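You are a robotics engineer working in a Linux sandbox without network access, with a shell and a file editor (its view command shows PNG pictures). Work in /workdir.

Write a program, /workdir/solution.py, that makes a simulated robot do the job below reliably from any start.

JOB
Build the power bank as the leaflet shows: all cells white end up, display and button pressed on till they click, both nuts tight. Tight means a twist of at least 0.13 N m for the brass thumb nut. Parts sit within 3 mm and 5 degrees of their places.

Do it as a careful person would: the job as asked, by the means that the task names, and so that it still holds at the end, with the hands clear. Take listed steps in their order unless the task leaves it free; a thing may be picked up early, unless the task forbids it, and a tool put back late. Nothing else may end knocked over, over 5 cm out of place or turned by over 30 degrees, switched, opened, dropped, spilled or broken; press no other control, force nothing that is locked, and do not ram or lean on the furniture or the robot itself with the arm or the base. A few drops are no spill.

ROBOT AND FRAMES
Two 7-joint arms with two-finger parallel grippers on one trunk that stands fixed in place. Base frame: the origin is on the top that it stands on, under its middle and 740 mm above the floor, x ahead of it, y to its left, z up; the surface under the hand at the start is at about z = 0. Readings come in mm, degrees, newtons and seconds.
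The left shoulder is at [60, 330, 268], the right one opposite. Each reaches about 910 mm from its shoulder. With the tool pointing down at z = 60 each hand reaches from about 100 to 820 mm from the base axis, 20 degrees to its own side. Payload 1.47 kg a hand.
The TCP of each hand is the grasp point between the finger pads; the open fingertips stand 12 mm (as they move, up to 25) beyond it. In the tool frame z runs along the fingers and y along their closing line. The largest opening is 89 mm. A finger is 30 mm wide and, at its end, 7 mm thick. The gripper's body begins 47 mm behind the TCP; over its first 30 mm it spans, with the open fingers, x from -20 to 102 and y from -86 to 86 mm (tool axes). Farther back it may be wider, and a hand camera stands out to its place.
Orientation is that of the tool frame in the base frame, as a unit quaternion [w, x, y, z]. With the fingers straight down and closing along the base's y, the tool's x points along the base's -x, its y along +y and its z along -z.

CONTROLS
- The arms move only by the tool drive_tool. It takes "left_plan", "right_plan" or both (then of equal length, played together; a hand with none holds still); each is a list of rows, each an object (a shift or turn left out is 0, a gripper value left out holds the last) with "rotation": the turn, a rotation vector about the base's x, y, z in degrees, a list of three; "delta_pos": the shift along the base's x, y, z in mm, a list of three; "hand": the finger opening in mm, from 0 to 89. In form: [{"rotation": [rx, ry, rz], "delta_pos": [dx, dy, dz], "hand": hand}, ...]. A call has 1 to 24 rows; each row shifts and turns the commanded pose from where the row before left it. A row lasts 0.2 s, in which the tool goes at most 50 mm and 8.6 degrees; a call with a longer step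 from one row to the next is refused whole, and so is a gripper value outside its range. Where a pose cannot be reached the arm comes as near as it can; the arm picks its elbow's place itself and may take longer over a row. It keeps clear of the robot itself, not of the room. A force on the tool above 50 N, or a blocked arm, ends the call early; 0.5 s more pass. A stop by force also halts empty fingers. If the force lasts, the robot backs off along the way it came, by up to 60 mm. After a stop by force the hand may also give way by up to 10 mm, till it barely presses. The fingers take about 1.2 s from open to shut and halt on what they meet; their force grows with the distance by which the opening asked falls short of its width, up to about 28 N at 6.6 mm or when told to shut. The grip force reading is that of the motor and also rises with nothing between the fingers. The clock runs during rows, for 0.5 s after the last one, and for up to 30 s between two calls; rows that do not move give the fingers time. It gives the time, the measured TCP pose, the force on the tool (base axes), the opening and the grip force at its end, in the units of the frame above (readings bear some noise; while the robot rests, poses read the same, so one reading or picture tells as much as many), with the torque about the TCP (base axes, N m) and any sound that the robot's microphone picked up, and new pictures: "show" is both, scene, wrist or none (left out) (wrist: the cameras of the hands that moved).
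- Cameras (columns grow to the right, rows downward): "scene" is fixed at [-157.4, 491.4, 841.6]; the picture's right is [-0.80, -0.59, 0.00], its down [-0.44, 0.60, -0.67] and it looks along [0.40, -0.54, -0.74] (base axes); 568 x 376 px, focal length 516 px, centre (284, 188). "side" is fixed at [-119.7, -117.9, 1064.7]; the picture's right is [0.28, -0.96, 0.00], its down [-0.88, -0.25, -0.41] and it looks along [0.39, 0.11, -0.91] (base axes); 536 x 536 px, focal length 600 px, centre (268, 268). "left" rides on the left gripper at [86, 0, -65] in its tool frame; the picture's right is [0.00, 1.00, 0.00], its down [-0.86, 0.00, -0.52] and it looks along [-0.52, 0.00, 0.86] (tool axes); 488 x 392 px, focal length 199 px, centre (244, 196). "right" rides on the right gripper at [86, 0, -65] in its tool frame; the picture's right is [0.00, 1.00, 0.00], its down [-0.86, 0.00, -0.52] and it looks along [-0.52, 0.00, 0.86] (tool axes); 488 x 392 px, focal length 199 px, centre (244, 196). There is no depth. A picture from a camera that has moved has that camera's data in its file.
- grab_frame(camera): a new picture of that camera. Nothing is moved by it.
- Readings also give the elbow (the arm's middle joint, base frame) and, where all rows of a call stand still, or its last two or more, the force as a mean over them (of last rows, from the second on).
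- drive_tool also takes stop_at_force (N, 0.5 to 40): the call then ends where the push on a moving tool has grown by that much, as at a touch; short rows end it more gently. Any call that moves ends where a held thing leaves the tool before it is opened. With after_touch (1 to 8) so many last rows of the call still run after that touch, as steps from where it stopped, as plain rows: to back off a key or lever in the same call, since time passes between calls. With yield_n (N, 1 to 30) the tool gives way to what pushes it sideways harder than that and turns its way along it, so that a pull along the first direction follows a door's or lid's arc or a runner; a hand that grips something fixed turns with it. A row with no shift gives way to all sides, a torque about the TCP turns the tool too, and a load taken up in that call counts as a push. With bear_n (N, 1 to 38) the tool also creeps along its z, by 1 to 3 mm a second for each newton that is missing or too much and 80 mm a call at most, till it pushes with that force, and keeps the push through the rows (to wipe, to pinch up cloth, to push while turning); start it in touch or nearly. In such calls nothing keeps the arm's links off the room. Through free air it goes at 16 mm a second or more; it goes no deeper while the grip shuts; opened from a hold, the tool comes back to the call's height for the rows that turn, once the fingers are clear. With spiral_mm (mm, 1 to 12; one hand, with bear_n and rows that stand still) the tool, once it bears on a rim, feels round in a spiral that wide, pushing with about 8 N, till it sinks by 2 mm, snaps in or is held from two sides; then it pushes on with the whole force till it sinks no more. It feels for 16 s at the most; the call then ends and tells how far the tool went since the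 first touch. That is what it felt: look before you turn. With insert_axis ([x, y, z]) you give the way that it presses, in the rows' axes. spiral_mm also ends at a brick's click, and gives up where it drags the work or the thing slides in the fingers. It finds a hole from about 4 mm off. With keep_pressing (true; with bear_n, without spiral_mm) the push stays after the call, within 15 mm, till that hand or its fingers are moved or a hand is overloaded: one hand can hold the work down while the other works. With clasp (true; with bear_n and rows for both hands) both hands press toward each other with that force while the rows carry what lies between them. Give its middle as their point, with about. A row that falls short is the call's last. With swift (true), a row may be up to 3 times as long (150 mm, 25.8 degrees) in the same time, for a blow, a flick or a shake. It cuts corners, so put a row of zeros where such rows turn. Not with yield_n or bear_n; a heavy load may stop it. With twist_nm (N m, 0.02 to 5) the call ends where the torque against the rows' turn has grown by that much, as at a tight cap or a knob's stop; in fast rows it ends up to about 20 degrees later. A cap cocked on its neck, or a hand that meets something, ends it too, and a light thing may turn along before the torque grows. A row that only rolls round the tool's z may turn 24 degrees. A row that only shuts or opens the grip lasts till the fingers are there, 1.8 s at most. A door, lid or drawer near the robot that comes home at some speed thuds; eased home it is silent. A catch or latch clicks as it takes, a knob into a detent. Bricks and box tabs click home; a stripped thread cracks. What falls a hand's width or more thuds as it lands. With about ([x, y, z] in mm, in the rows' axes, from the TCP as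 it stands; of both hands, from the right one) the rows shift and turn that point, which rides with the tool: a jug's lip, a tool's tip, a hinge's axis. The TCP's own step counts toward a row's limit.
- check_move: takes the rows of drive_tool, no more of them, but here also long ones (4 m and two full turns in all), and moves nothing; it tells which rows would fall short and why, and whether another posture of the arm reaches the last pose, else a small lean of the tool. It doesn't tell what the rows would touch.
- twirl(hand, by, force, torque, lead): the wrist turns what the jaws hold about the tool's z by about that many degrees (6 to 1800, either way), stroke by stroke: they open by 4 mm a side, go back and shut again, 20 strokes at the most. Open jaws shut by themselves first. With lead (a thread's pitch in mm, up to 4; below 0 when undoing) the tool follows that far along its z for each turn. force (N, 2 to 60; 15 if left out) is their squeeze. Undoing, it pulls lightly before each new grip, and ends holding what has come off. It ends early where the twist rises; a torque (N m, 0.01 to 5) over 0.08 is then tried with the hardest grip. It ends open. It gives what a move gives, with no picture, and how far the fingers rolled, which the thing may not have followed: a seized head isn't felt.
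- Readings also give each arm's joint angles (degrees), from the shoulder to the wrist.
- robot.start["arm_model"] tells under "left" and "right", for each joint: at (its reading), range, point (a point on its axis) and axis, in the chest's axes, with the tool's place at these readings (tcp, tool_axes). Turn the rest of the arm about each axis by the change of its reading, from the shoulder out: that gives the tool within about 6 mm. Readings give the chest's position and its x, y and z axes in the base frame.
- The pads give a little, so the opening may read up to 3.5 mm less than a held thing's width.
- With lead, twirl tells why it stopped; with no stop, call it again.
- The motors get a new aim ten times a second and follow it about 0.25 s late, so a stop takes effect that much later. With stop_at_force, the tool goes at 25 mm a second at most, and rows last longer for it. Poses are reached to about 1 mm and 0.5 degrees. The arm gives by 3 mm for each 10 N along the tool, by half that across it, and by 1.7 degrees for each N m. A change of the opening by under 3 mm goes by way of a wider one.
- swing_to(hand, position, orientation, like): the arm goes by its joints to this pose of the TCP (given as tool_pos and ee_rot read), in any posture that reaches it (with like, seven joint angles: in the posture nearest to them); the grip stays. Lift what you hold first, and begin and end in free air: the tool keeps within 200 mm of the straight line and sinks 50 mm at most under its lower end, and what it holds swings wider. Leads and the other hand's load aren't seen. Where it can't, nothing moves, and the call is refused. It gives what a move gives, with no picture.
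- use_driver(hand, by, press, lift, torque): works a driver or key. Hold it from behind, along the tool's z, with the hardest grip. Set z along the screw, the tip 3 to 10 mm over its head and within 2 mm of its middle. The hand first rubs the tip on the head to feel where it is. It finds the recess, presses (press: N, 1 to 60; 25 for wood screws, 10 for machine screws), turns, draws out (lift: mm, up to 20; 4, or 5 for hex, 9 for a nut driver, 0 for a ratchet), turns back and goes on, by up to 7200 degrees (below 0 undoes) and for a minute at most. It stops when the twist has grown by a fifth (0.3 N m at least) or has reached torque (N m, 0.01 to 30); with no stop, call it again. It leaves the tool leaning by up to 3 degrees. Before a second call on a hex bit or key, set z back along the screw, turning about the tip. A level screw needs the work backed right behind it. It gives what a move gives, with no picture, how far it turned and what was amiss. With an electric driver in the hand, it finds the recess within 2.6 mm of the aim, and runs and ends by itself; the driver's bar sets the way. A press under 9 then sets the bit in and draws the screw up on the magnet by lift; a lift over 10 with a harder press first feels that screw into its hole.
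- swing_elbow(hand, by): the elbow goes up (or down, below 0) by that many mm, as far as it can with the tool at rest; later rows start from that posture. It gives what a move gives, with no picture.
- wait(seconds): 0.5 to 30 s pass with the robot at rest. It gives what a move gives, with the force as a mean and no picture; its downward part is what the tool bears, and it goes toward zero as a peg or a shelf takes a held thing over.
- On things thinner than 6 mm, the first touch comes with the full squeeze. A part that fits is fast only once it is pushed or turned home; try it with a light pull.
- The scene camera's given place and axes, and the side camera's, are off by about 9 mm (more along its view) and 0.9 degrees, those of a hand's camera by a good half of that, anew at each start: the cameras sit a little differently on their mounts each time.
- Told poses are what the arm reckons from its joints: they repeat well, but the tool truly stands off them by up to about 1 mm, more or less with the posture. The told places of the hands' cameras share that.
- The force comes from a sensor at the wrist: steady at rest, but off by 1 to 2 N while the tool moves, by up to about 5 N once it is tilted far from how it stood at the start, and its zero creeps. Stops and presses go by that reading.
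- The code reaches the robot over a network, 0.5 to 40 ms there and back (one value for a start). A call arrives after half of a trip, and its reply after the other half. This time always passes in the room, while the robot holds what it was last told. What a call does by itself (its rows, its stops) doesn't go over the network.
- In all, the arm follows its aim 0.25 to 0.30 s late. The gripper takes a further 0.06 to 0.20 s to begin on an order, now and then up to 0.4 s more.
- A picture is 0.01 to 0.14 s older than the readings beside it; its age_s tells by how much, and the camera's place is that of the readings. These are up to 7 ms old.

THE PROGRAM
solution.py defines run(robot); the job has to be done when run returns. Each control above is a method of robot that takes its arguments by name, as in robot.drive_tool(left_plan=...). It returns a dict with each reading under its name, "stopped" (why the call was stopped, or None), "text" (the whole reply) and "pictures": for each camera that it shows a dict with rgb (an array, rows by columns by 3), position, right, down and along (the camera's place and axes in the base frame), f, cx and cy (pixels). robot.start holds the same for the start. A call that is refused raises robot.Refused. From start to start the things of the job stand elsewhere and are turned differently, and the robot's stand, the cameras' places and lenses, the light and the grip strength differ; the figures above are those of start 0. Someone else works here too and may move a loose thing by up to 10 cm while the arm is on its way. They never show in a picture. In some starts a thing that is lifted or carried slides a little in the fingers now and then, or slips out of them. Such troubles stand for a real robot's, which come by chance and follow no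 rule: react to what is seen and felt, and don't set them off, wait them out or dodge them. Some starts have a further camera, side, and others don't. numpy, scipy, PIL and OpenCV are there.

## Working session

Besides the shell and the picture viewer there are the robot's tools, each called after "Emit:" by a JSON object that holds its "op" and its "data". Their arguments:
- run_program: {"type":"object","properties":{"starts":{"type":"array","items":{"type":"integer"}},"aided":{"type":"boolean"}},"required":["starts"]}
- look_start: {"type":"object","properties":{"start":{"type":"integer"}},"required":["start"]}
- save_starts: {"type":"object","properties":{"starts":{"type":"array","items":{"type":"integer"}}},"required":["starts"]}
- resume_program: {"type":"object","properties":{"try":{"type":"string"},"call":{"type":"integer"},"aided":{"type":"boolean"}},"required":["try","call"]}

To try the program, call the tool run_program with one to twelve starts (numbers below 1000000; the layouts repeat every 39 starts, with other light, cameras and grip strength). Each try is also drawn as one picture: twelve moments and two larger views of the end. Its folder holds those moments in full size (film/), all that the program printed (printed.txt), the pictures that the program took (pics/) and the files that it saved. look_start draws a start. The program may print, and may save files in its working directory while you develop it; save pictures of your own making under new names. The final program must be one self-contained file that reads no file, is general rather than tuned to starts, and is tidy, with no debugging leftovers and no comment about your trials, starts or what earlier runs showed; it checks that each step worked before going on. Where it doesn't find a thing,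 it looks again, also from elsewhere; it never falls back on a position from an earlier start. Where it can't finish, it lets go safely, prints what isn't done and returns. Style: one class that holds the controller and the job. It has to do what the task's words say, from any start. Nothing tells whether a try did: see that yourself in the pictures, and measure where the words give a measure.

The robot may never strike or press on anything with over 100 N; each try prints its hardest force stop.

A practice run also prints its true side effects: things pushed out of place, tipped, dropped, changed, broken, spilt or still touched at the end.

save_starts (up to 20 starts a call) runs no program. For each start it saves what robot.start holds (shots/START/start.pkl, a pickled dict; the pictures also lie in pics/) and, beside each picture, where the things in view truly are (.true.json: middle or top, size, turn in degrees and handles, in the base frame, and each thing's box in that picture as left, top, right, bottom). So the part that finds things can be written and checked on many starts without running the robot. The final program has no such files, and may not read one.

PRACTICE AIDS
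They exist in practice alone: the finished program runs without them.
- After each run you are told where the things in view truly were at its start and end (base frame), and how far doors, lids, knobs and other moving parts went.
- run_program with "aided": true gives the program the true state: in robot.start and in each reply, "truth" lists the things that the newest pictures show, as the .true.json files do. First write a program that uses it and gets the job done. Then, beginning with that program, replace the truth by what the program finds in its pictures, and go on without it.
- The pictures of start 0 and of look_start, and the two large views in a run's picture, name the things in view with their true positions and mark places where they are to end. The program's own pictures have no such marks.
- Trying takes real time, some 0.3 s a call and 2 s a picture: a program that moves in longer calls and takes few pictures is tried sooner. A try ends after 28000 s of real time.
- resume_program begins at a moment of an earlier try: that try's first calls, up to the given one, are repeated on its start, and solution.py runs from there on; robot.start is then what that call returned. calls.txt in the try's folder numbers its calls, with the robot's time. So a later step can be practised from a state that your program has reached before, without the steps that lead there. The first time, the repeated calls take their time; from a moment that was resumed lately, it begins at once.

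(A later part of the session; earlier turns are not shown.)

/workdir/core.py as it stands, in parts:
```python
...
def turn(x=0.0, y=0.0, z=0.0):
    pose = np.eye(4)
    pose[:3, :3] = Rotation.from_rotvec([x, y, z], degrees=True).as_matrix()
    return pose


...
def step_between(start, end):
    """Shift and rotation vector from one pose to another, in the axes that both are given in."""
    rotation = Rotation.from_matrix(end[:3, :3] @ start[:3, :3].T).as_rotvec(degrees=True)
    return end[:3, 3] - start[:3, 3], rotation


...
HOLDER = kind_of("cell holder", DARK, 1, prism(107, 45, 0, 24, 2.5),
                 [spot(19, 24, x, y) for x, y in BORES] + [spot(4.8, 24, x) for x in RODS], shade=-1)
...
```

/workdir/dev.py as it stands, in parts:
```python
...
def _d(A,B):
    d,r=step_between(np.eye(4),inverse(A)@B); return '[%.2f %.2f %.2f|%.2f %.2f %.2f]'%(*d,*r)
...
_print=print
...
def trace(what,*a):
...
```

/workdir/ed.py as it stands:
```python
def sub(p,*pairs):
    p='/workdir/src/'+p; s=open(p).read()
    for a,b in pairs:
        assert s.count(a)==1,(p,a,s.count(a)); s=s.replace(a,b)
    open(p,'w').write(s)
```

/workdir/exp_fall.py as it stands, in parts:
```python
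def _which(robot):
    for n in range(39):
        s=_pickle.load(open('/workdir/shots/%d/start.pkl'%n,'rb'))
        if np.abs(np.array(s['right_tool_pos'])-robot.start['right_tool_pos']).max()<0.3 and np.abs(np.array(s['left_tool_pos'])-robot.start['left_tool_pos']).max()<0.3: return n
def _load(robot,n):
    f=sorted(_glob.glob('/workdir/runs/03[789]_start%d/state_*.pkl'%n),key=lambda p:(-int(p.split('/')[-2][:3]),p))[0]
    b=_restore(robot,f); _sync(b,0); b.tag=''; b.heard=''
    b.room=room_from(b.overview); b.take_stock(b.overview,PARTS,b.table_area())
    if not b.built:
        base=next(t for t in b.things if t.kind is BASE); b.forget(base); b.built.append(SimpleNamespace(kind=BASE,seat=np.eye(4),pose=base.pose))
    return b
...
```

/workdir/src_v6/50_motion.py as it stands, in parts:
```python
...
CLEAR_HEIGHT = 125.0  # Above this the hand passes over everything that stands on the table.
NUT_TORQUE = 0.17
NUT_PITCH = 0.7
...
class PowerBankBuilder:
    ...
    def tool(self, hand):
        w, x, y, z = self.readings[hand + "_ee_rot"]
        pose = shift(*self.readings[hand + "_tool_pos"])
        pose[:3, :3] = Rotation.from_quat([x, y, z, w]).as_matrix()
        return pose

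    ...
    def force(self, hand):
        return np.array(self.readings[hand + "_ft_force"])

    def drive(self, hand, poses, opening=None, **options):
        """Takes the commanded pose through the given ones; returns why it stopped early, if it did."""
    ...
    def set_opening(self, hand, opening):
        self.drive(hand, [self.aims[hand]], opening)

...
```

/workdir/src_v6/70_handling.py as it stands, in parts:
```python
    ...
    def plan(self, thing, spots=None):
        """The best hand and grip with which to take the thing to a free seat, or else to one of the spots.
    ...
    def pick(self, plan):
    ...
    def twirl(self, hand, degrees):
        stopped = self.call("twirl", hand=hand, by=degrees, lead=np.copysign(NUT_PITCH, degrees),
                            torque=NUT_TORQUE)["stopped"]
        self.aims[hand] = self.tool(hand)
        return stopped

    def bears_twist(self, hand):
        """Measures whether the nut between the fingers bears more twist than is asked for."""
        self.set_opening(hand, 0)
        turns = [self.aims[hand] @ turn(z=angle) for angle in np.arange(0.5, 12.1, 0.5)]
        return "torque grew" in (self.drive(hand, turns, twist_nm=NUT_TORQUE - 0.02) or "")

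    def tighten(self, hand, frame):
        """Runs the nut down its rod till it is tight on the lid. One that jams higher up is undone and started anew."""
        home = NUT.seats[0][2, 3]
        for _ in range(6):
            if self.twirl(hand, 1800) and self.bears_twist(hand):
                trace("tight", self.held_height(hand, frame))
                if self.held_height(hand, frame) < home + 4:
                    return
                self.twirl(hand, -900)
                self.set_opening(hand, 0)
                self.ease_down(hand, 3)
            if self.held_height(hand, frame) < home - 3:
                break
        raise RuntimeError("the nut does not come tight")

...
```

```bash
cd /workdir; export OMP_NUM_THREADS=1; python3 - <<'E'
from ed import sub
sub('50_motion.py',('NUT_TORQUE = 0.17','RUN_DOWN_TORQUE = 0.11\nNUT_TORQUE = 0.18'))
sub('70_handling.py',
('torque=NUT_TORQUE)["stopped"]','torque=RUN_DOWN_TORQUE)["stopped"]'),
('''        """Measures whether the nut between the fingers bears more twist than is asked for."""
        self.set_opening(hand, 0)
        turns = [self.aims[hand] @ turn(z=angle) for angle in np.arange(0.5, 12.1, 0.5)]
        return "torque grew" in (self.drive(hand, turns, twist_nm=NUT_TORQUE - 0.02) or "")
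''','''        """Turns the nut on by a stroke; tells whether it bears NUT_TORQUE. A push keeps the work from turning along."""
        self.set_opening(hand, 0)
        turns = [self.aims[hand] @ turn(z=angle) for angle in np.r_[np.zeros(4), np.arange(1, 21)]]
        stopped = self.drive(hand, turns, twist_nm=NUT_TORQUE, bear_n=8)
        trace("twist", self.readings[hand + "_ft_torque"], self.force(hand), step_between(turns[0], self.tool(hand)))
        self.aims[hand] = self.tool(hand)
        return "torque grew" in (stopped or "")
'''),
('''        for _ in range(6):
            if self.twirl(hand, 1800)''','''        for _ in range(9):
            if self.twirl(hand, 1800)'''))
E
cat > exp_tw.py <<'E'
def run(robot):
    n=_which(robot); b=_load(robot,n)
    t=next(t for t in b.things if t.kind is HOLDER); plan=b.plan(t)
    def stop(*a): raise StopIteration
    b.take_hold=stop
    try: b.pick(plan)
    except StopIteration: pass
    h=plan.hand
    global NUT_TORQUE
    for tw in (0.08,0.18,0.5,0.12):
        NUT_TORQUE=tw; T=b.tool(h); t0=b.readings['time']
        r=b.bears_twist(h)
        _print(tw,r,b.last['stopped'],b.readings[h+'_ft_torque'],b.force(h),_d(T,b.tool(h)),round(b.readings['time']-t0,1))
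        b.set_opening(h,53); _print('  open',b.readings[h+'_ft_torque'],b.force(h),_d(T,b.tool(h)))
E
./build.sh exp_fall.py exp_tw.py
```

```text
2148 solution.py
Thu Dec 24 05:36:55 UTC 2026
```

Emit:
{"op": "run_program", "data": {"starts": [0], "aided": true}}

```text
start 0: the program crashed; ended at 0 s after 0 calls; force stops 0; side effects: none; picture: runs/053_start0/film.png
truly, at the start (base frame, mm): power bank base middle [273.0, 28.0, 54.0], turned 173.0 degrees; green contact plate middle [207.0, -165.0, 11.0], turned -82.0 degrees; black cell holder middle [221.0, -356.0, 12.0], turned -139.0 degrees; purple cell middle [341.0, 260.0, 33.0], turned -32.0 degrees; purple cell middle [255.0, 217.0, 33.0], turned -43.0 degrees; purple cell middle [255.0, 167.0, 33.0], turned 4.0 degrees; purple cell middle [404.0, -197.0, 33.0], turned -111.0 degrees; purple cell middle [41.0, 196.0, 33.0], turned 104.0 degrees; purple cell middle [205.0, 217.0, 33.0], turned 145.0 degrees; purple cell middle [205.0, 167.0, 33.0], turned -168.0 degrees; purple cell middle [145.0, -190.0, 33.0], turned 46.0 degrees; orange cell cap middle [310.0, -176.0, 7.0], turned 161.0 degrees; white spacer middle [112.0, 61.0, 5.0], turned -139.0 degrees; white spacer middle [95.0, -59.0, 5.0], turned 71.0 degrees; blue control board middle [312.0, 174.0, 12.0], turned -94.0 degrees; silver case middle [429.0, 14.0, 40.0], turned -78.0 degrees
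truly, at the end (base frame, mm): power bank base middle [273.0, 28.0, 54.0], turned 173.0 degrees; green contact plate middle [207.0, -165.0, 11.0], turned -82.0 degrees; black cell holder middle [221.0, -356.0, 12.0], turned -139.0 degrees; purple cell middle [341.0, 260.0, 33.0], turned -32.0 degrees; purple cell middle [255.0, 217.0, 33.0], turned -43.0 degrees; purple cell middle [255.0, 167.0, 33.0], turned 4.0 degrees; purple cell middle [404.0, -197.0, 33.0], turned -111.0 degrees; purple cell middle [41.0, 196.0, 33.0], turned 104.0 degrees; purple cell middle [205.0, 217.0, 33.0], turned 145.0 degrees; purple cell middle [205.0, 167.0, 33.0], turned -168.0 degrees; purple cell middle [145.0, -190.0, 33.0], turned 46.0 degrees; orange cell cap middle [310.0, -176.0, 7.0], turned 161.0 degrees; white spacer middle [112.0, 61.0, 5.0], turned -139.0 degrees; white spacer middle [95.0, -59.0, 5.0], turned 71.0 degrees; blue control board middle [312.0, 174.0, 12.0], turned -94.0 degrees; silver case middle [429.0, 14.0, 40.0], turned -78.0 degrees
Traceback (most recent call last):
  File "solution.py", line 2136, in run
    n=_which(robot); b=_load(robot,n)
                       ~~~~~^^^^^^^^^
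  File "solution.py", line 2065, in _load
    b.room=room_from(b.overview); b.take_stock(b.overview,PARTS,b.table_area())
           ~~~~~~~~~^^^^^^^^^^^^
  File "solution.py", line 797, in room_from
    blue, paper = colour_shares(views, points, [BLUE], [WHITE, DARK])
                  ~~~~~~~~~~~~~^^^^^^^^^^^^^^^^^^^^^^^^^^^^^^^^^^^^^^
  File "solution.py", line 676, in colour_shares
    return [(share / total).astype(np.float32) for share in shares]
            ^^^^^^^^^^^^^^^^^^^^^^
AttributeError: 'float' object has no attribute 'astype'
```

```bash
cd /workdir && cat exp_tw.py && cat exp_fall.py | head -80 && cat build.sh final.sh && diff -r src_v6 src
```

```text
def run(robot):
    n=_which(robot); b=_load(robot,n)
    t=next(t for t in b.things if t.kind is HOLDER); plan=b.plan(t)
    def stop(*a): raise StopIteration
    b.take_hold=stop
    try: b.pick(plan)
    except StopIteration: pass
    h=plan.hand
    global NUT_TORQUE
    for tw in (0.08,0.18,0.5,0.12):
        NUT_TORQUE=tw; T=b.tool(h); t0=b.readings['time']
        r=b.bears_twist(h)
        _print(tw,r,b.last['stopped'],b.readings[h+'_ft_torque'],b.force(h),_d(T,b.tool(h)),round(b.readings['time']-t0,1))
        b.set_opening(h,53); _print('  open',b.readings[h+'_ft_torque'],b.force(h),_d(T,b.tool(h)))
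def _which(robot):
    for n in range(39):
        s=_pickle.load(open('/workdir/shots/%d/start.pkl'%n,'rb'))
        if np.abs(np.array(s['right_tool_pos'])-robot.start['right_tool_pos']).max()<0.3 and np.abs(np.array(s['left_tool_pos'])-robot.start['left_tool_pos']).max()<0.3: return n
def _load(robot,n):
    f=sorted(_glob.glob('/workdir/runs/03[789]_start%d/state_*.pkl'%n),key=lambda p:(-int(p.split('/')[-2][:3]),p))[0]
    b=_restore(robot,f); _sync(b,0); b.tag=''; b.heard=''
    b.room=room_from(b.overview); b.take_stock(b.overview,PARTS,b.table_area())
    if not b.built:
        base=next(t for t in b.things if t.kind is BASE); b.forget(base); b.built.append(SimpleNamespace(kind=BASE,seat=np.eye(4),pose=base.pose))
    return b
def _truth(b,word,near):
    b.call('wait',seconds=1); r=b.robot.grab_frame(camera='scene')
    ts=[t for t in r.get('truth',[]) if word in str(t.get('name',t))]
    tprint('TRUTH',[(t.get('centre'),t.get('yaw'),t.get('tilt')) for t in ts if np.linalg.norm(np.array(t.get('centre',(0,0)))[:2]-near[:2,3])<70])
def _detours(b,kind):
    state=SimpleNamespace(done=False)
    def step():
        hand=next((h for h in HANDS if b.loads[h]),None)
        if hand is None:
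            if not any(t.kind.part is kind for t in b.things): b.search(kind)
            if not any(t.kind.part is kind for t in b.things): raise RuntimeError('not found')
            plan=b.choose(kind)
            if plan.cost==np.inf: raise RuntimeError('out of reach')
            tprint('  plan',plan.thing.kind.name,_p(plan.thing.pose),plan.hand,round(plan.cost,1),round(tilt_of(plan.grip.pose)),plan.grip.width,plan.spots and _p(plan.goal),b.readings.get('time'))
            if plan.spots is None: state.done=True; return
            hand=plan.hand; b.pick(plan)
        b.put_down(hand); _truth(b,kind.name.split()[-1],b.things[-1].pose)
    tprint('RESULT',kind.name,b.persist(step,lambda:state.done))
def _topple(b,rng):
    t=next(t for t in b.things if t.kind is CELL); g0=FALLEN_CELL.grips[0]
    grip=SimpleNamespace(**{**vars(g0),'pose':inverse(ON_ITS_SIDE)@g0.pose,'carries':FALLEN_CELL,'stance':inverse(ON_ITS_SIDE),'tips':36})
    keep=CELL.grips; CELL.grips=[grip]; b.standing_up_cost=lambda pose:rng.uniform(0,8)
    try:
        plan=b.plan(t,b.free_spots(FALLEN_CELL,lambda e:b.strain(e).max(-1).min(0)/3+3*rng.uniform(size=len(e))))
        tprint('  lay',plan.cost,plan.hand,_p(plan.goal)); b.pick(plan); b.put_down(plan.hand)
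    finally: CELL.grips=keep; del b.standing_up_cost
    t=b.things.pop(); _truth(b,'cell',t.pose); b.find_lost(plan.hand,CELL)
def _probe(b):
    t=next(t for t in b.things if t.kind is BUTTON); h='right'; out=np.array([1.,0,0])
    for slant in (-42,42,50):
        g=lambda s:t.pose@shift(0,0,4+abs(s)/20)@turn(z=180*(s<0))@DOWN@turn(y=s)@shift(10*np.sign(s),0,-tip_reach(11.2))
        T=g(slant); A=above(shift(25)@T,4,3); cost,q=b.best_posture(h,[A,shift(25)@T],hand_shape(16.2))
        tprint('slant',slant,cost,q)
        if q is None: continue
        for op in (20.2,16.2):
            b.travel(h,q,A,op)
            for s in {-42:(-35,-42,-46),42:(42,),50:(50,58,66)}[slant]:
              for yaw in (0,20,-20):
                G=shift(*t.pose[:3,3])@turn(z=yaw)@shift(*-t.pose[:3,3])@g(s)
                line=[stepped(b.aims[h],*[v*k for v in step_between(b.aims[h],shift(18)@G)]) for k in np.linspace(0,1,5)]+[shift(18-1.5*i)@G for i in range(1,21)]
                rows=[dict(zip(('delta_pos','rotation'),[v.tolist() for v in step_between(p,r)])) for p,r in zip(line,line[1:])]
                tprint('PROBE',s,yaw,op,b.robot.check_move(**{h+'_plan':rows})['text'][:330].replace('\n',' '))
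def _near(b):
    t=min((t for t in b.things if t.kind in PARTS),key=lambda t:min(np.linalg.norm(t.pose[:2,3]-a.foot[:2]) for a in b.arms.values()))
    clone=SimpleNamespace(**{**vars(t.kind),'name':'other'}); clone.part=clone
    for o in b.things:
        if o.kind is t.kind and o is not t: o.kind=clone
    _detours(b,t.kind)
def run(robot):
    import traceback
    n=_which(robot); b=_load(robot,n); rng=np.random.default_rng(n+100)
    try:
        if n in (16,26): _detours(b,BOARD)
        elif n==21: _detours(b,LID)
        elif n==11: _detours(b,BUTTON)
        elif n in (20,35,36,9): _near(b)
        else:
            cells=sorted((t for t in b.things if t.kind is CELL),key=lambda t:b.plan(t).cost)
            clone=SimpleNamespace(**{**vars(CELL),'name':'cell2'}); clone.part=clone
            for t in cells[1:]: t.kind=clone
            for k in range(2):
                if b.readings.get('time',0)>200 or not any(t.kind is CELL for t in b.things): break
                tprint('=== topple',k,b.readings.get('time')); _topple(b,rng); _detours(b,CELL)
    except Exception as e:
        tprint(traceback.format_exc()); _print('CRASH',repr(e)[:100])
    finally: _save(b); tprint('end',b.ncall,b.readings.get('time'),'cpu %.0f'%_time.process_time())
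#!/bin/bash
cd /workdir; cat src/*.py > core.py
if [ -n "$1" ]; then cat core.py dev.py "$@" > solution.py; else cp core.py solution.py; fi
python3 -m py_compile solution.py && wc -l solution.py; date
#!/bin/bash
cd /workdir; cat src/*.py | grep -v '^ *trace(' > solution.py
python3 -m py_compile solution.py && wc -l solution.py; awk 'length>120{print FNR": "length}' solution.py; grep -n "trace\|_d(" solution.py; date
diff -r src_v6/50_motion.py src/50_motion.py
6c6,7
< NUT_TORQUE = 0.17
---
> RUN_DOWN_TORQUE = 0.11
> NUT_TORQUE = 0.18
diff -r src_v6/70_handling.py src/70_handling.py
405c405
<                             torque=NUT_TORQUE)["stopped"]
---
>                             torque=RUN_DOWN_TORQUE)["stopped"]
410c410
<         """Measures whether the nut between the fingers bears more twist than is asked for."""
---
>         """Turns the nut on by a stroke; tells whether it bears NUT_TORQUE. A push keeps the work from turning along."""
412,413c412,416
<         turns = [self.aims[hand] @ turn(z=angle) for angle in np.arange(0.5, 12.1, 0.5)]
<         return "torque grew" in (self.drive(hand, turns, twist_nm=NUT_TORQUE - 0.02) or "")
---
>         turns = [self.aims[hand] @ turn(z=angle) for angle in np.r_[np.zeros(4), np.arange(1, 21)]]
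>         stopped = self.drive(hand, turns, twist_nm=NUT_TORQUE, bear_n=8)
>         trace("twist", self.readings[hand + "_ft_torque"], self.force(hand), step_between(turns[0], self.tool(hand)))
>         self.aims[hand] = self.tool(hand)
>         return "torque grew" in (stopped or "")
418c421
<         for _ in range(6):
---
>         for _ in range(9):
```

```bash
cd /workdir && sed -n 375,450p src/70_handling.py && ./build.sh exp_fall.py exp_tw.py && ls runs/03[789]_start*/state_*.pkl | awk -F/ '{print $2}' | sort -u | tr '\n' ' '
```

```text
        self.add_part(kind, seat)
        try:
            if kind is NUT:
                self.tighten(hand, frame)
        finally:
            self.release(hand)
        self.rise(hand)
        self.check_seat(hand)

    def add_part(self, kind, seat):
        """Notes a fitted part. The board may go on either way round; it then sets the way for all others."""
        self.built.append(SimpleNamespace(kind=kind, seat=seat, pose=self.built[0].pose @ seat, failed=[], tight=False))
        if kind is BOARD and seat[0, 0] < 0:
            for part in self.built[1:]:
                part.seat = turn(z=180) @ part.seat
            self.move_assembly(self.built[0].pose @ turn(z=180))

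    def check_seat(self, hand):
        """Looks whether the last part has stayed in its seat. If it turns up on the table, it counts as loose again."""
        part = self.built[-1]
        if not (self.is_seated(part.kind, part.seat, self.look(hand))
                or self.is_seated(part.kind, part.seat, self.look_from(hand, ASIDE))):
            self.built.pop()
            count = len(self.things)
            self.search(part.kind, part.pose)
            if len(self.things) == count:
                self.built.append(part)

    def twirl(self, hand, degrees):
        stopped = self.call("twirl", hand=hand, by=degrees, lead=np.copysign(NUT_PITCH, degrees),
                            torque=RUN_DOWN_TORQUE)["stopped"]
        self.aims[hand] = self.tool(hand)
        return stopped

    def bears_twist(self, hand):
        """Turns the nut on by a stroke; tells whether it bears NUT_TORQUE. A push keeps the work from turning along."""
        self.set_opening(hand, 0)
        turns = [self.aims[hand] @ turn(z=angle) for angle in np.r_[np.zeros(4), np.arange(1, 21)]]
        stopped = self.drive(hand, turns, twist_nm=NUT_TORQUE, bear_n=8)
        trace("twist", self.readings[hand + "_ft_torque"], self.force(hand), step_between(turns[0], self.tool(hand)))
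        self.aims[hand] = self.tool(hand)
        return "torque grew" in (stopped or "")

    def tighten(self, hand, frame):
        """Runs the nut down its rod till it is tight on the lid. One that jams higher up is undone and started anew."""
        home = NUT.seats[0][2, 3]
        for _ in range(9):
            if self.twirl(hand, 1800) and self.bears_twist(hand):
                trace("tight", self.held_height(hand, frame))
                if self.held_height(hand, frame) < home + 4:
                    return
                self.twirl(hand, -900)
                self.set_opening(hand, 0)
                self.ease_down(hand, 3)
            if self.held_height(hand, frame) < home - 3:
                break
        raise RuntimeError("the nut does not come tight")

    def check_nut(self, nut):
        """Takes hold of a nut on its rod once more, tries its twist, and tightens it if it gives."""
        grip = NUT.grips[0]
        options, shape = self.pick_options(nut, grip), hand_shape(grip.width + 9)
        (_, option, posture), hand = min(((self.best_approach(hand, options, shape, self.joints(hand)), hand)
                                          for hand in HANDS), key=lambda entry: entry[0][0])
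        if option is None:
            raise RuntimeError("the nut is out of reach")
        nut.failed.append(option.way[-1])
        self.travel(hand, posture, option.way[0], option.opening)
        views = [self.look_from(hand, ASIDE), self.look_from(hand, [np.negative(ASIDE[0])])]
        self.sight_assembly(views)
        frame = self.built[0].pose
        pose = max((fit(NUT.edges, shift(z=z) @ nut.pose, views, (0.4, 0.4, 1.5, 0.01, 0.01, 0.01), self.others(nut))
                    for z in (0, 3, 6)), key=lambda result: result[1])[0]
        trace("nut", pose[2, 3])
        self.move(hand, shift(z=25) @ pose @ option.turned @ grip.pose)
        self.settle(hand, shift(z=12) @ pose @ option.turned @ grip.pose, (0, 0, 0))
2148 solution.py
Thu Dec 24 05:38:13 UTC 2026
037_start0 037_start1 037_start11 037_start12 037_start18 037_start19 037_start21 037_start3 037_start35 037_start4 037_start7 037_start9 038_start13 038_start15 038_start16 038_start17 038_start20 038_start22 038_start23 038_start24 038_start25 038_start26 038_start27 038_start5 039_start11 039_start19 039_start28 039_start29 039_start30 039_start31 039_start32 039_start33 039_start34 039_start36 039_start37 039_start38 
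```

Emit:
{"op": "run_program", "data": {"starts": [28], "aided": true}}

```text
start 28: the program ran to its end; ended at 53 s after 30 calls; force stops 0; side effects: none; picture: runs/054_start28/film.png
truly, at the start (base frame, mm): power bank base middle [353.0, -5.0, 54.0], turned 158.0 degrees; green contact plate middle [165.0, -148.0, 7.0], turned -62.0 degrees; black cell holder middle [301.0, -318.0, 12.0], turned 91.0 degrees; purple cell middle [255.0, 267.0, 33.0], turned -90.0 degrees; purple cell middle [255.0, 217.0, 33.0], turned -43.0 degrees; purple cell middle [255.0, 167.0, 33.0], turned 4.0 degrees; purple cell middle [456.0, 12.0, 33.0], turned -4.0 degrees; purple cell middle [137.0, 211.0, 33.0], turned -152.0 degrees; purple cell middle [205.0, 217.0, 33.0], turned 145.0 degrees; purple cell middle [205.0, 167.0, 33.0], turned -168.0 degrees; purple cell middle [205.0, 117.0, 33.0], turned -121.0 degrees; orange cell cap middle [317.0, -152.0, 7.0], turned -101.0 degrees; white spacer middle [274.0, 64.0, 5.0], turned 158.0 degrees; white spacer middle [417.0, -172.0, 5.0], turned -12.0 degrees; blue control board middle [328.0, 276.0, 11.0], turned 75.0 degrees; silver case middle [142.0, 27.0, 40.0], turned -161.0 degrees
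truly, at the end (base frame, mm): power bank base middle [353.0, -5.0, 54.0], turned 158.0 degrees; green contact plate middle [165.0, -148.0, 7.0], turned -62.0 degrees; black cell holder middle [302.0, -326.0, 12.0], turned 64.0 degrees; purple cell middle [255.0, 267.0, 33.0], turned -90.0 degrees; purple cell middle [255.0, 217.0, 33.0], turned -43.0 degrees; purple cell middle [255.0, 167.0, 33.0], turned 4.0 degrees; purple cell middle [456.0, 12.0, 33.0], turned -4.0 degrees; purple cell middle [137.0, 211.0, 33.0], turned -152.0 degrees; purple cell middle [205.0, 217.0, 33.0], turned 145.0 degrees; purple cell middle [205.0, 167.0, 33.0], turned -168.0 degrees; purple cell middle [205.0, 117.0, 33.0], turned -121.0 degrees; orange cell cap middle [317.0, -152.0, 7.0], turned -101.0 degrees; white spacer middle [274.0, 64.0, 5.0], turned 158.0 degrees; white spacer middle [417.0, -172.0, 5.0], turned -12.0 degrees; blue control board middle [328.0, 276.0, 11.0], turned 75.0 degrees; silver case middle [142.0, 27.0, 40.0], turned -161.0 degrees
0.08 True stopped in row 6 (left hand): the torque grew by the amount asked; the commanded pose is now the measured one [-0.12, 0.02, -0.01] [-0.4  1.2  1.3] [1.31 -0.37 0.10|0.08 0.41 0.00] 2.5
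  open [-0.02, 0.03, 0.0] [0.2 0.1 0.3] [1.41 -0.47 0.20|0.08 0.41 0.00]
0.18 True stopped in row 11 (left hand): the torque grew by the amount asked; the commanded pose is now the measured one [-0.02, 0.02, -0.01] [ 0.1  0.1 -0.1] [2.20 -0.06 0.01|-0.02 0.32 5.02] 5.3
  open [-0.03, 0.05, -0.01] [0.3 0.2 0.1] [2.20 -0.06 0.11|-0.02 0.32 5.02]
0.5 False None [0.11, 0.11, 0.08] [-1.3 -3.8  6.5] [3.25 0.58 -0.16|-0.02 0.42 19.78] 7.1
  open [-0.04, 0.05, 0.0] [0.3 0.2 0.1] [2.64 0.42 -0.07|-0.10 0.34 19.78]
0.12 True stopped in row 8 (left hand): the torque grew by the amount asked; the commanded pose is now the measured one [0.08, 0.09, 0.03] [0.  1.  1.3] [1.72 -1.30 -0.07|0.14 -0.03 2.42] 4.1
  open [-0.04, 0.05, 0.0] [0.2 0.3 0.1] [1.72 -1.30 0.03|0.20 -0.12 2.42]
```

```bash
cd /workdir && grep -n "NUT = \|NUT\b" src/35_parts.py | head; grep -n -A8 "^NUT = " src/35_parts.py; sed -n 450,475p src/70_handling.py; for s in 445 449 455; do echo == $s; grep -n -i "twirl\|twist\|tight\|torque" runs/052_start$s/printed.txt | cut -c1-330 | head -24; done
```

```text
72:NUT = kind_of("thumb nut", BRASS, 2, cylinder(18, 0, 9.9), [spot(18, 9.8, shade=0), spot(5, 9.5)], turns=0)
76:PARTS = (BASE, PLATE, HOLDER, CELL, CAP, SPACER, BOARD, BUTTON, DISPLAY, CASE, LID, NUT)
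143:held_by(NUT, 18, 3.5)
154:goes_to(NUT, [(x, 0, 100) for x in RODS], ROD_TOP, LID)
72:NUT = kind_of("thumb nut", BRASS, 2, cylinder(18, 0, 9.9), [spot(18, 9.8, shade=0), spot(5, 9.5)], turns=0)
73-FALLEN_CELL = kind_of("fallen cell", PURPLE, 0, prism(64, 18, 0, 13), [])
74-RACK = kind_of("rack", BROWN, 1, prism(190, 90, 0, 16, 2), [mark(190, 90, 16, 2)])
75-TRAY = kind_of("tray", BRASS, 1, prism(110, 90, 0, 20, 10), [])
76-PARTS = (BASE, PLATE, HOLDER, CELL, CAP, SPACER, BOARD, BUTTON, DISPLAY, CASE, LID, NUT)
77-
78-
79-def load_balls(kind, in_hand):
80-    """Balls that cover a held thing, in the tool frame."""
        self.settle(hand, shift(z=12) @ pose @ option.turned @ grip.pose, (0, 0, 0))
        self.feel(hand, (0, 0, -12), 3, 2)
        self.take_hold(hand, pose @ option.turned, grip)
        try:
            if not (self.bears_twist(hand) and pose[2, 3] < nut.seat[2, 3] + 3):
                self.tighten(hand, frame)
            nut.tight = abs(self.width(hand) - grip.width) < 4
        finally:
            self.release(hand)
        self.rise(hand)

    # ------------------------------------------------------------------ the job

    def advance(self, kind):
        """Fits a part of the kind, or brings it or something in its way to a handier spot."""
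        hand = next((hand for hand in HANDS if self.loads[hand]), None)
        if hand is None:
            if not any(thing.kind.part is kind for thing in self.things):
                self.search(kind)
            if not any(thing.kind.part is kind for thing in self.things):
                raise RuntimeError("no %s is found" % kind.name)
            plan = self.choose_for_base() if kind is BASE else self.choose(kind)
            if plan is None:
                base = next(thing for thing in self.things if thing.kind is BASE)
                self.forget(base)
                self.built.append(SimpleNamespace(kind=BASE, seat=np.eye(4), pose=base.pose))
== 445
== 449
== 455
```

```bash
cd /workdir && sed -n 1,140p src/50_motion.py; cat dev.py | head -70
```

```text
# ----------------------------------------------------------------------------------------------
# The controller and the job
# ----------------------------------------------------------------------------------------------

CLEAR_HEIGHT = 125.0  # Above this the hand passes over everything that stands on the table.
RUN_DOWN_TORQUE = 0.11
NUT_TORQUE = 0.18
NUT_PITCH = 0.7
ATTEMPTS = 14
EASY_COST = 8.0
SEARCH_OFFSETS = ((0, 0), (0, 0), (2, 0), (-2, 0), (0, 1.5), (0, -1.5))
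RISES = np.array([6, 14, 25, 40, 60, 85, 120])
ASIDE = ((-45, 45, 0), (-45, -45, 0), (-45, 0, 0), (0, 50, 0), (0, -50, 0))
PARKED = np.array([150, 14, 10, 8, 0, 40, 0.0])
VIA_RANGE = np.array([(-165, -40, -95, 40, -165, -80, -165), (165, 35, 95, 170, 165, 150, 165)])
CLUTTER = prism(4000, 4000, -100, CLEAR_HEIGHT - 10)
LOW_CLUTTER = prism(4000, 4000, -100, 50)


class PowerBankBuilder:
    """Steps that go wrong raise RuntimeError; the step is then taken up again from what is seen."""

    def __init__(self, robot):
        self.robot = robot
        self.readings = dict(robot.start)
        chest = np.array(robot.start["chest position"])
        self.arms = {hand: arm_from(robot.start["arm_model"][hand], chest) for hand in HANDS}
        self.aims = {hand: self.tool(hand) for hand in HANDS}
        self.parked = {hand: arm_state(self.arms[hand], PARKED)[1][0] for hand in HANDS}
        self.loads = {hand: None for hand in HANDS}
        self.mounts = {hand: mount_by_fingers(robot.start["pictures"][hand]) for hand in HANDS}
        self.random = np.random.default_rng(0)
        self.room = []
        self.things = []
        self.overview = []
        self.built = []
        self.vacated = []
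        self.heard = ""

    # ------------------------------------------------------------------ readings and plain moves

    def call(self, control, **arguments):
        reply = getattr(self.robot, control)(**arguments)
        self.readings.update({key: value for key, value in reply.items() if key.startswith(HANDS)})
        self.heard += str(reply.get("heard", ""))
        return reply

    def tool(self, hand):
        w, x, y, z = self.readings[hand + "_ee_rot"]
        pose = shift(*self.readings[hand + "_tool_pos"])
        pose[:3, :3] = Rotation.from_quat([x, y, z, w]).as_matrix()
        return pose

    def joints(self, hand):
        return np.array(self.readings[hand + "_joint angles"], float)

    def width(self, hand):
        return self.readings[hand + "_gripper_width"]

    def force(self, hand):
        return np.array(self.readings[hand + "_ft_force"])

    def drive(self, hand, poses, opening=None, **options):
        """Takes the commanded pose through the given ones; returns why it stopped early, if it did."""
        for first in range(0, len(poses), 24):
            line, rows = [self.aims[hand]] + poses[first:first + 24], []
            for start, end in zip(line, line[1:]):
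                delta, rotation = step_between(start, end)
                rows.append({"delta_pos": delta.tolist(), "rotation": rotation.tolist()})
            if opening is not None:
                rows[0]["hand"] = float(opening)
            stopped = self.call("drive_tool", **{hand + "_plan": rows}, **options)["stopped"]
            self.aims[hand] = line[-1]
            if stopped:
                self.aims[hand] = self.tool(hand)
                if "left the tool" in stopped and self.loads[hand]:
                    self.loads[hand].slipped = True
                if "row's line" in stopped:
                    dense = [p for a, b in zip(line, line[1:]) for p in [a] + poses_between(a, b, 0.1, 1)]
                    self.aims[hand] = min(dense, key=lambda pose: distance(pose, self.tool(hand)))
                return stopped
        return None

    def move(self, hand, target, mm=45.0):
        """A straight move through free air."""
        for _ in range(2):
            stopped = self.drive(hand, poses_between(self.aims[hand], target, mm, 8))
            if stopped:
                raise RuntimeError(stopped)
            if distance(self.tool(hand), target) < 4:
                return
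            self.aims[hand] = self.tool(hand)
        raise RuntimeError("the hand fell short of its aim")

    def settle(self, hand, target, point):
        """The arm stops up to a millimetre off. Comes down anew until a point of the tool is where it belongs."""
        aim = target
        for attempt in range(6):
            away = shift(*self.random.uniform((-1, -1, 5), (1, 1, 11))) @ aim
            stopped = self.drive(hand, poses_between(self.aims[hand], away, 15, 4) + [away, aim, aim, aim])
            if stopped:
                raise RuntimeError(stopped)
            miss = (apply(target, [point]) - apply(self.tool(hand), [point]))[0] * (1, 1, 0)
            trace("miss", miss[:2])
            if np.linalg.norm(miss) < 0.3 + 0.06 * attempt:
                return
            aim = shift(*(0.3 * miss)) @ aim

    def feel(self, hand, delta, force, mm):
        """Shifts the hand in rows of so many mm until the push on it has grown by the force; tells if it did."""
        target = shift(*delta) @ self.aims[hand]
        stopped = self.drive(hand, poses_between(self.aims[hand], target, mm, 8), stop_at_force=force)
        if stopped and "as much as was asked" not in stopped:
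            raise RuntimeError(stopped)
        return bool(stopped)

    def ease_down(self, hand, force):
        """Presses down for a second while the hand gives way sideways, so that chamfers centre what it holds."""
        stopped = self.drive(hand, [self.aims[hand]] * 5, bear_n=force, yield_n=1)
        self.aims[hand] = self.tool(hand)
        if stopped:
            raise RuntimeError(stopped)

    def can_move(self, hand, *targets):
        """Asks the robot whether it can take the hand through these poses on straight lines."""
        rows = []
        for start, end in zip((self.aims[hand],) + targets, targets):
            delta, rotation = step_between(start, end)
            rows += [{"delta_pos": (delta / 6).tolist(), "rotation": (rotation / 6).tolist()}] * 6
        return "fall short" not in self.call("check_move", **{hand + "_plan": rows})["text"]

    def creep(self, hand, target):
        """A slow straight move among the things, which ends at any touch."""
        if self.drive(hand, poses_between(self.aims[hand], target, 5, 4), stop_at_force=4):
            raise RuntimeError("the hand met something on its way")

    def set_opening(self, hand, opening):
        self.drive(hand, [self.aims[hand]], opening)

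    def swing(self, hand, posture, target=None):
# ---- development only
import pickle as _pickle, time as _time, os as _os, glob as _glob
np.set_printoptions(suppress=True,precision=2,linewidth=170)
def _logged(cls):
    plain=cls.call
    def call(self,control,**a):
        if not hasattr(self,'log'): self.log=[]; self.ncall=0; self.tag=''
        self.ncall+=1
        j0=self.joints(a['hand']) if control=='swing_to' else None
        try: r=plain(self,control,**a)
        except self.robot.Refused as e:
            tprint('  REFUSED',self.ncall,control,str(e)[:60],np.round(a.get('like',0)))
            if control=='swing_to':
                with open('swings.txt','a') as f: _print(self.ncall,a['hand'],*np.r_[j0,a['like'],np.full(7,np.nan)].round(1),0,file=f)
            raise
        if control=='swing_to':
            with open('swings.txt','a') as f: _print(self.ncall,a['hand'],*np.r_[j0,a['like'],self.joints(a['hand'])].round(1),r['time']-self.readings.get('time',0),file=f)
        if control=='swing_to' and np.abs(self.joints(a['hand'])-a['like']).max()>15: tprint('  OFF',self.ncall,np.round(a['like']),self.joints(a['hand']).round())
        if control=='check_move' and 'fall short' in r['text']: tprint('  CHECK',self.ncall,r['text'][:330].replace('\n',' '))
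        if r.get('stopped') and 'by as much as was asked' not in r['stopped']: tprint('  STOP',self.ncall,control,r['stopped'])
        extra={k:v for k,v in r.items() if not k.startswith(HANDS+('stopped',)) and k not in('stops so far','every row is in reach','hardest press of base, trunk or arm so far','text','stopped','pictures','truth','time','taken','chest position','chest axes','head pan, tilt')}
        if extra: tprint('  extra',self.ncall,extra)
        if 'time' in r: self.readings['time']=r['time']
        for c,p in r.get('pictures',{}).items():
            self.log.append(dict(n=self.ncall,truth=r.get('truth'),load=self.loads.get(c) and (self.loads[c].kind.name,self.loads[c].in_hand),tag=self.tag,cam=c,mount=self.mounts.get(c),pic={k:v for k,v in p.items() if k!='rgb'},readings={k:v for k,v in self.readings.items() if k not in('pictures','text','truth','arm_model')}))
        self.last=r
        return r
    cls.call=call
_logged(PowerBankBuilder)
def _save(b): _pickle.dump(getattr(b,'log',[]),open('log.pkl','wb'))
_KINDS={k.name:k for k in PARTS+(RACK,TRAY,FALLEN_CELL)}
class _P(_pickle.Pickler):
    def persistent_id(self,o):
        if isinstance(o,SimpleNamespace) and hasattr(o,'edges') and _KINDS.get(getattr(o,'name',0)) is o: return o.name
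class _U(_pickle.Unpickler):
    def persistent_load(self,n): return _KINDS[n]
def _checkpoint(b,name=''):
    st={k:v for k,v in vars(b).items() if k not in('robot','log','last','overview','readings')}
    st['readings']={k:v for k,v in b.readings.items() if k not in('pictures','text','truth')}
    st['overview']=[SimpleNamespace(**{**vars(v),'image':v.image.astype(np.float16)}) for v in b.overview] if name=='survey' else None
    _P(open('state_%04d.pkl'%(0 if name=='survey' else b.ncall),'wb')).dump(st); tprint('== checkpoint',name,'call',b.ncall,'t',b.readings.get('time'))
def _restore(robot,path,first=None):
    b=PowerBankBuilder.__new__(PowerBankBuilder); vars(b).update(_U(open(path,'rb')).load()); b.robot=robot; b.log=[]; b.parked={h:arm_state(b.arms[h],PARKED)[1][0] for h in HANDS}
    if b.overview is None: b.overview=(_U(open(first,'rb')).load()['overview'] if first else []) or []
    for v in b.overview: v.image=v.image.astype(np.float32)
    return b
def _p(T): return '(%.1f %.1f %.1f y%.1f t%.1f)'%(*T[:3,3],yaw_of(T),tilt_of(T))
def _d(A,B):
    d,r=step_between(np.eye(4),inverse(A)@B); return '[%.2f %.2f %.2f|%.2f %.2f %.2f]'%(*d,*r)
QUIET=set()
_print=print
def tprint(*a,**k):
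    with open('trace.txt','a') as f: _print(*a,file=f,**k)
def print(*a,**k):
    if _os.path.basename(_os.getcwd())!='workdir': tprint('!!',*a,**k)
    _print(*a,**k)
def trace(what,*a):
    out=[]
    if what in QUIET or _os.path.basename(_os.getcwd())=='workdir' and 'all' not in QUIET: return
    if what=='slid':
        if a[2]>a[1]+0.1: tprint('  SLID' if a[0] else '  slid?',round(a[1],2),round(a[2],2),_d(a[3],a[4]))
        return
    if what=='miss': tprint('(%.1f %.1f)'%tuple(a[0]),end=''); return
    if what in('refit','assembly','target','seated'):
        t,pose,s,n=a; out=[t.kind.name.split()[-1],_p(pose),_d(t.pose,pose),'%.2f/%.0f'%(s,n)]
    elif what=='found':
        t=a[0]; out=[t.kind.name,_p(t.pose),'%.2f %.2f'%(t.support,t.match)]
    elif what=='load':
        l,pose,s,n=a; out=[_d(l.in_hand,pose),'now',_d(DOWN,pose),'%.2f/%.0f'%(s,n)]
    else: out=[np.round(x,2) if isinstance(x,(float,np.ndarray)) else x for x in a]
```

```bash
cd /workdir && for s in 445 449 455; do echo == $s; grep -n -i "twirl\|twist\|tight\|torque" runs/052_start$s/trace.txt | cut -c1-300 | head -24; done; grep -n -A16 "^def held_by" src/35_parts.py; grep -n "twirl" runs/052_start449/calls.txt | cut -c1-300
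```

```text
== 445
401:  STOP 771 twirl the twist at the wrist rose to the torque asked for
403:  STOP 773 drive_tool stopped in row 4 (right hand): the torque grew by the amount asked; the commanded pose is now the measured one
404:  tight 98.45
432:  STOP 836 twirl the twist at the wrist rose to the torque asked for
434:  STOP 838 drive_tool stopped in row 3 (right hand): the torque grew by the amount asked; the commanded pose is now the measured one
435:  tight 99.29
459:(-0.2 0.0)  STOP 881 drive_tool stopped in row 4 (right hand): the torque grew by the amount asked; the commanded pose is now the measured one
463:(0.0 -0.4)(0.4 -0.2)(-0.2 0.0)  STOP 900 drive_tool stopped in row 16 (right hand): the torque grew by the amount asked; the commanded pose is now the measured one
== 449
408:  STOP 811 twirl the twist at the wrist rose to the torque asked for
410:  STOP 813 drive_tool stopped in row 4 (left hand): the torque grew by the amount asked; the commanded pose is now the measured one
411:  tight 98.09
432:  STOP 849 twirl the twist at the wrist rose to the torque asked for
434:  STOP 851 drive_tool stopped in row 4 (left hand): the torque grew by the amount asked; the commanded pose is now the measured one
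435:  tight 97.59
442:(-0.0 -0.2)  STOP 870 drive_tool stopped in row 3 (left hand): the torque grew by the amount asked; the commanded pose is now the measured one
446:(0.0 0.1)  STOP 888 twirl the twist at the wrist rose to the torque asked for
448:  STOP 890 drive_tool stopped in row 3 (left hand): the torque grew by the amount asked; the commanded pose is now the measured one
449:  tight 99.85
== 455
399:  STOP 757 twirl the twist at the wrist rose to the torque asked for
401:  STOP 759 drive_tool stopped in row 4 (left hand): the torque grew by the amount asked; the commanded pose is now the measured one
402:  tight 99.74
423:  STOP 799 twirl the twist at the wrist rose to the torque asked for
425:  STOP 801 drive_tool stopped in row 3 (right hand): the torque grew by the amount asked; the commanded pose is now the measured one
426:  tight 103.21
436:(-0.2 0.2)(-0.6 -0.2)(-0.5 -0.1)(-0.0 0.5)(-0.1 0.0)  STOP 836 twirl the twist at the wrist rose to the torque asked for
438:  STOP 838 drive_tool stopped in row 3 (right hand): the torque grew by the amount asked; the commanded pose is now the measured one
439:  tight 100.48
460:(-0.1 0.1)  STOP 880 twirl the twist at the wrist rose to the torque asked for
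462:  STOP 882 drive_tool stopped in row 3 (right hand): the torque grew by the amount asked; the commanded pose is now the measured one
463:  tight 100.28
97:def held_by(kind, width, tips, offsets=(0,), yaws=(0,), slants=SLANTS, extra=4, stands_up=False):
98-    """Adds a way to hold a part: the width between the fingers, their tips' height, their places and turns on it.
99-
100-    The first way is the one to fit it with. Further ones, at an extra cost, and slanting grips serve to fetch it from
101-    a tight place. A slanting hand holds a low part with the lower corner of its fingers, a tall one with the upper
102-    corner. With stands_up, the hand turns over on its way and so sets a fallen part on its feet."""
103-    carries, stance = (kind.part, kind.stance) if stands_up else (kind, np.eye(4))
104-    first, corner = not kind.grips, -6 if tips > 30 else 10
105-    kind.grips += [SimpleNamespace(width=width, tips=tips, fits=first and not slant, carries=carries, stance=stance,
106-                                   hanging=carries.height if stands_up else tips,
107-                                   cost=slants[slant] + abs(x - offsets[0]) / 9 + extra * (not first),
108-                                   pose=shift(x, 0, tips + abs(slant) / 20) @ turn(z=yaw) @ DOWN @ turn(y=slant)
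109-                                   @ shift(corner * np.sign(slant), 0, -tip_reach(width)))
110-                   for slant in slants for x in offsets for yaw in yaws]
111-    kind.grips.sort(key=lambda grip: grip.cost)
112-
113-
809:809 1348.8 s twirl
810:810 1417.8 s twirl
811:811 1459.0 s twirl
847:847 1566.1 s twirl
848:848 1635.4 s twirl
849:849 1668.3 s twirl
888:888 1720.4 s twirl
```

```bash
cd /workdir && python3 - <<'E'
from ed import sub
sub('70_handling.py',
('''        """Turns the nut on by a stroke; tells whether it bears NUT_TORQUE. A push keeps the work from turning along."""
        self.set_opening(hand, 0)
        turns = [self.aims[hand] @ turn(z=angle) for angle in np.r_[np.zeros(4), np.arange(1, 21)]]
        stopped = self.drive(hand, turns, twist_nm=NUT_TORQUE, bear_n=8)
        trace("twist", self.readings[hand + "_ft_torque"], self.force(hand), step_between(turns[0], self.tool(hand)))
        self.aims[hand] = self.tool(hand)
        return "torque grew" in (stopped or "")
''','''        """Turns the nut on by a stroke, or till it stands, and then measures whether its twist is high enough.

        A push from above keeps the whole work from turning along on the table."""
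        rest = self.readings[hand + "_ft_torque"][2]
        self.set_opening(hand, 0)
        for angles, limit in ((np.arange(1, 21), {"twist_nm": NUT_TORQUE}), ((1, 2, 3, 3), {})):
            turns = [self.aims[hand] @ turn(z=angle) for angle in (0, 0, 0, 0, *angles)]
            self.drive(hand, turns, bear_n=8, **limit)
            trace("twist", rest, self.readings[hand + "_ft_torque"], self.force(hand), _d(turns[0], self.tool(hand)))
            self.aims[hand] = self.tool(hand)
        return self.readings[hand + "_ft_torque"][2] - rest > LEAST_TWIST
'''))
sub('50_motion.py',('NUT_TORQUE = 0.18\n','NUT_TORQUE = 0.18\nLEAST_TWIST = 0.145\n'))
E
cat > exp_tw.py <<'E'
def run(robot):
    n=_which(robot); b=_load(robot,n)
    t=next(t for t in b.things if t.kind is HOLDER); plan=b.plan(t)
    def stop(*a): raise StopIteration
    b.take_hold=stop
    try: b.pick(plan)
    except StopIteration: pass
    h=plan.hand
    global NUT_TORQUE
    for tw in (0.5,0.18):
        NUT_TORQUE=tw; T=b.tool(h); t0=b.readings['time']
        r=b.bears_twist(h)
        _print(tw,r,b.last['stopped'],b.readings[h+'_ft_torque'],b.force(h),_d(T,b.tool(h)),round(b.readings['time']-t0,1))
        b.set_opening(h,53); _print('  open',b.readings[h+'_ft_torque'],b.force(h),_d(T,b.tool(h)))
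E
./build.sh exp_fall.py exp_tw.py; cat exp_run.py
```

```text
2153 solution.py
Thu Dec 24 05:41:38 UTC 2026
def run(robot):
    import traceback
    b=PowerBankBuilder(robot)
    try: b.build()
    except Exception as e:
        tprint(traceback.format_exc()); _print('CRASH',repr(e)[:100])
    finally: _save(b); tprint('end',b.ncall,b.readings.get('time'),'cpu %.0f'%_time.process_time())
```

Emit:
{"op": "run_program", "data": {"starts": [28], "aided": true}}

```text
start 28: the program ran to its end; ended at 50 s after 26 calls; force stops 0; side effects: none; picture: runs/055_start28/film.png
truly, at the start (base frame, mm): power bank base middle [353.0, -5.0, 54.0], turned 158.0 degrees; green contact plate middle [165.0, -148.0, 7.0], turned -62.0 degrees; black cell holder middle [301.0, -318.0, 12.0], turned 91.0 degrees; purple cell middle [255.0, 267.0, 33.0], turned -90.0 degrees; purple cell middle [255.0, 217.0, 33.0], turned -43.0 degrees; purple cell middle [255.0, 167.0, 33.0], turned 4.0 degrees; purple cell middle [456.0, 12.0, 33.0], turned -4.0 degrees; purple cell middle [137.0, 211.0, 33.0], turned -152.0 degrees; purple cell middle [205.0, 217.0, 33.0], turned 145.0 degrees; purple cell middle [205.0, 167.0, 33.0], turned -168.0 degrees; purple cell middle [205.0, 117.0, 33.0], turned -121.0 degrees; orange cell cap middle [317.0, -152.0, 7.0], turned -101.0 degrees; white spacer middle [274.0, 64.0, 5.0], turned 158.0 degrees; white spacer middle [417.0, -172.0, 5.0], turned -12.0 degrees; blue control board middle [328.0, 276.0, 11.0], turned 75.0 degrees; silver case middle [142.0, 27.0, 40.0], turned -161.0 degrees
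truly, at the end (base frame, mm): power bank base middle [353.0, -5.0, 54.0], turned 158.0 degrees; green contact plate middle [165.0, -148.0, 7.0], turned -62.0 degrees; black cell holder middle [301.0, -326.0, 12.0], turned 60.0 degrees; purple cell middle [255.0, 267.0, 33.0], turned -90.0 degrees; purple cell middle [255.0, 217.0, 33.0], turned -43.0 degrees; purple cell middle [255.0, 167.0, 33.0], turned 4.0 degrees; purple cell middle [456.0, 12.0, 33.0], turned -4.0 degrees; purple cell middle [137.0, 211.0, 33.0], turned -152.0 degrees; purple cell middle [205.0, 217.0, 33.0], turned 145.0 degrees; purple cell middle [205.0, 167.0, 33.0], turned -168.0 degrees; purple cell middle [205.0, 117.0, 33.0], turned -121.0 degrees; orange cell cap middle [317.0, -152.0, 7.0], turned -101.0 degrees; white spacer middle [274.0, 64.0, 5.0], turned 158.0 degrees; white spacer middle [417.0, -172.0, 5.0], turned -12.0 degrees; blue control board middle [328.0, 276.0, 11.0], turned 75.0 degrees; silver case middle [142.0, 27.0, 40.0], turned -161.0 degrees
0.5 False None [-0.25, 0.06, 0.12] [-0.3  0.   7.8] [2.90 -0.05 -0.09|0.05 0.25 22.73] 8.3
  open [-0.02, 0.03, 0.0] [0.2 0.1 0.2] [2.60 0.04 0.01|-0.03 0.17 22.73]
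0.18 False None [0.1, 0.15, 0.14] [-0.7  0.6  7.2] [4.63 -2.17 0.03|0.04 0.32 8.34] 7.2
  open [-0.05, 0.03, 0.0] [0.2 0.3 0. ] [4.57 -2.04 -0.07|0.04 0.32 8.34]
```

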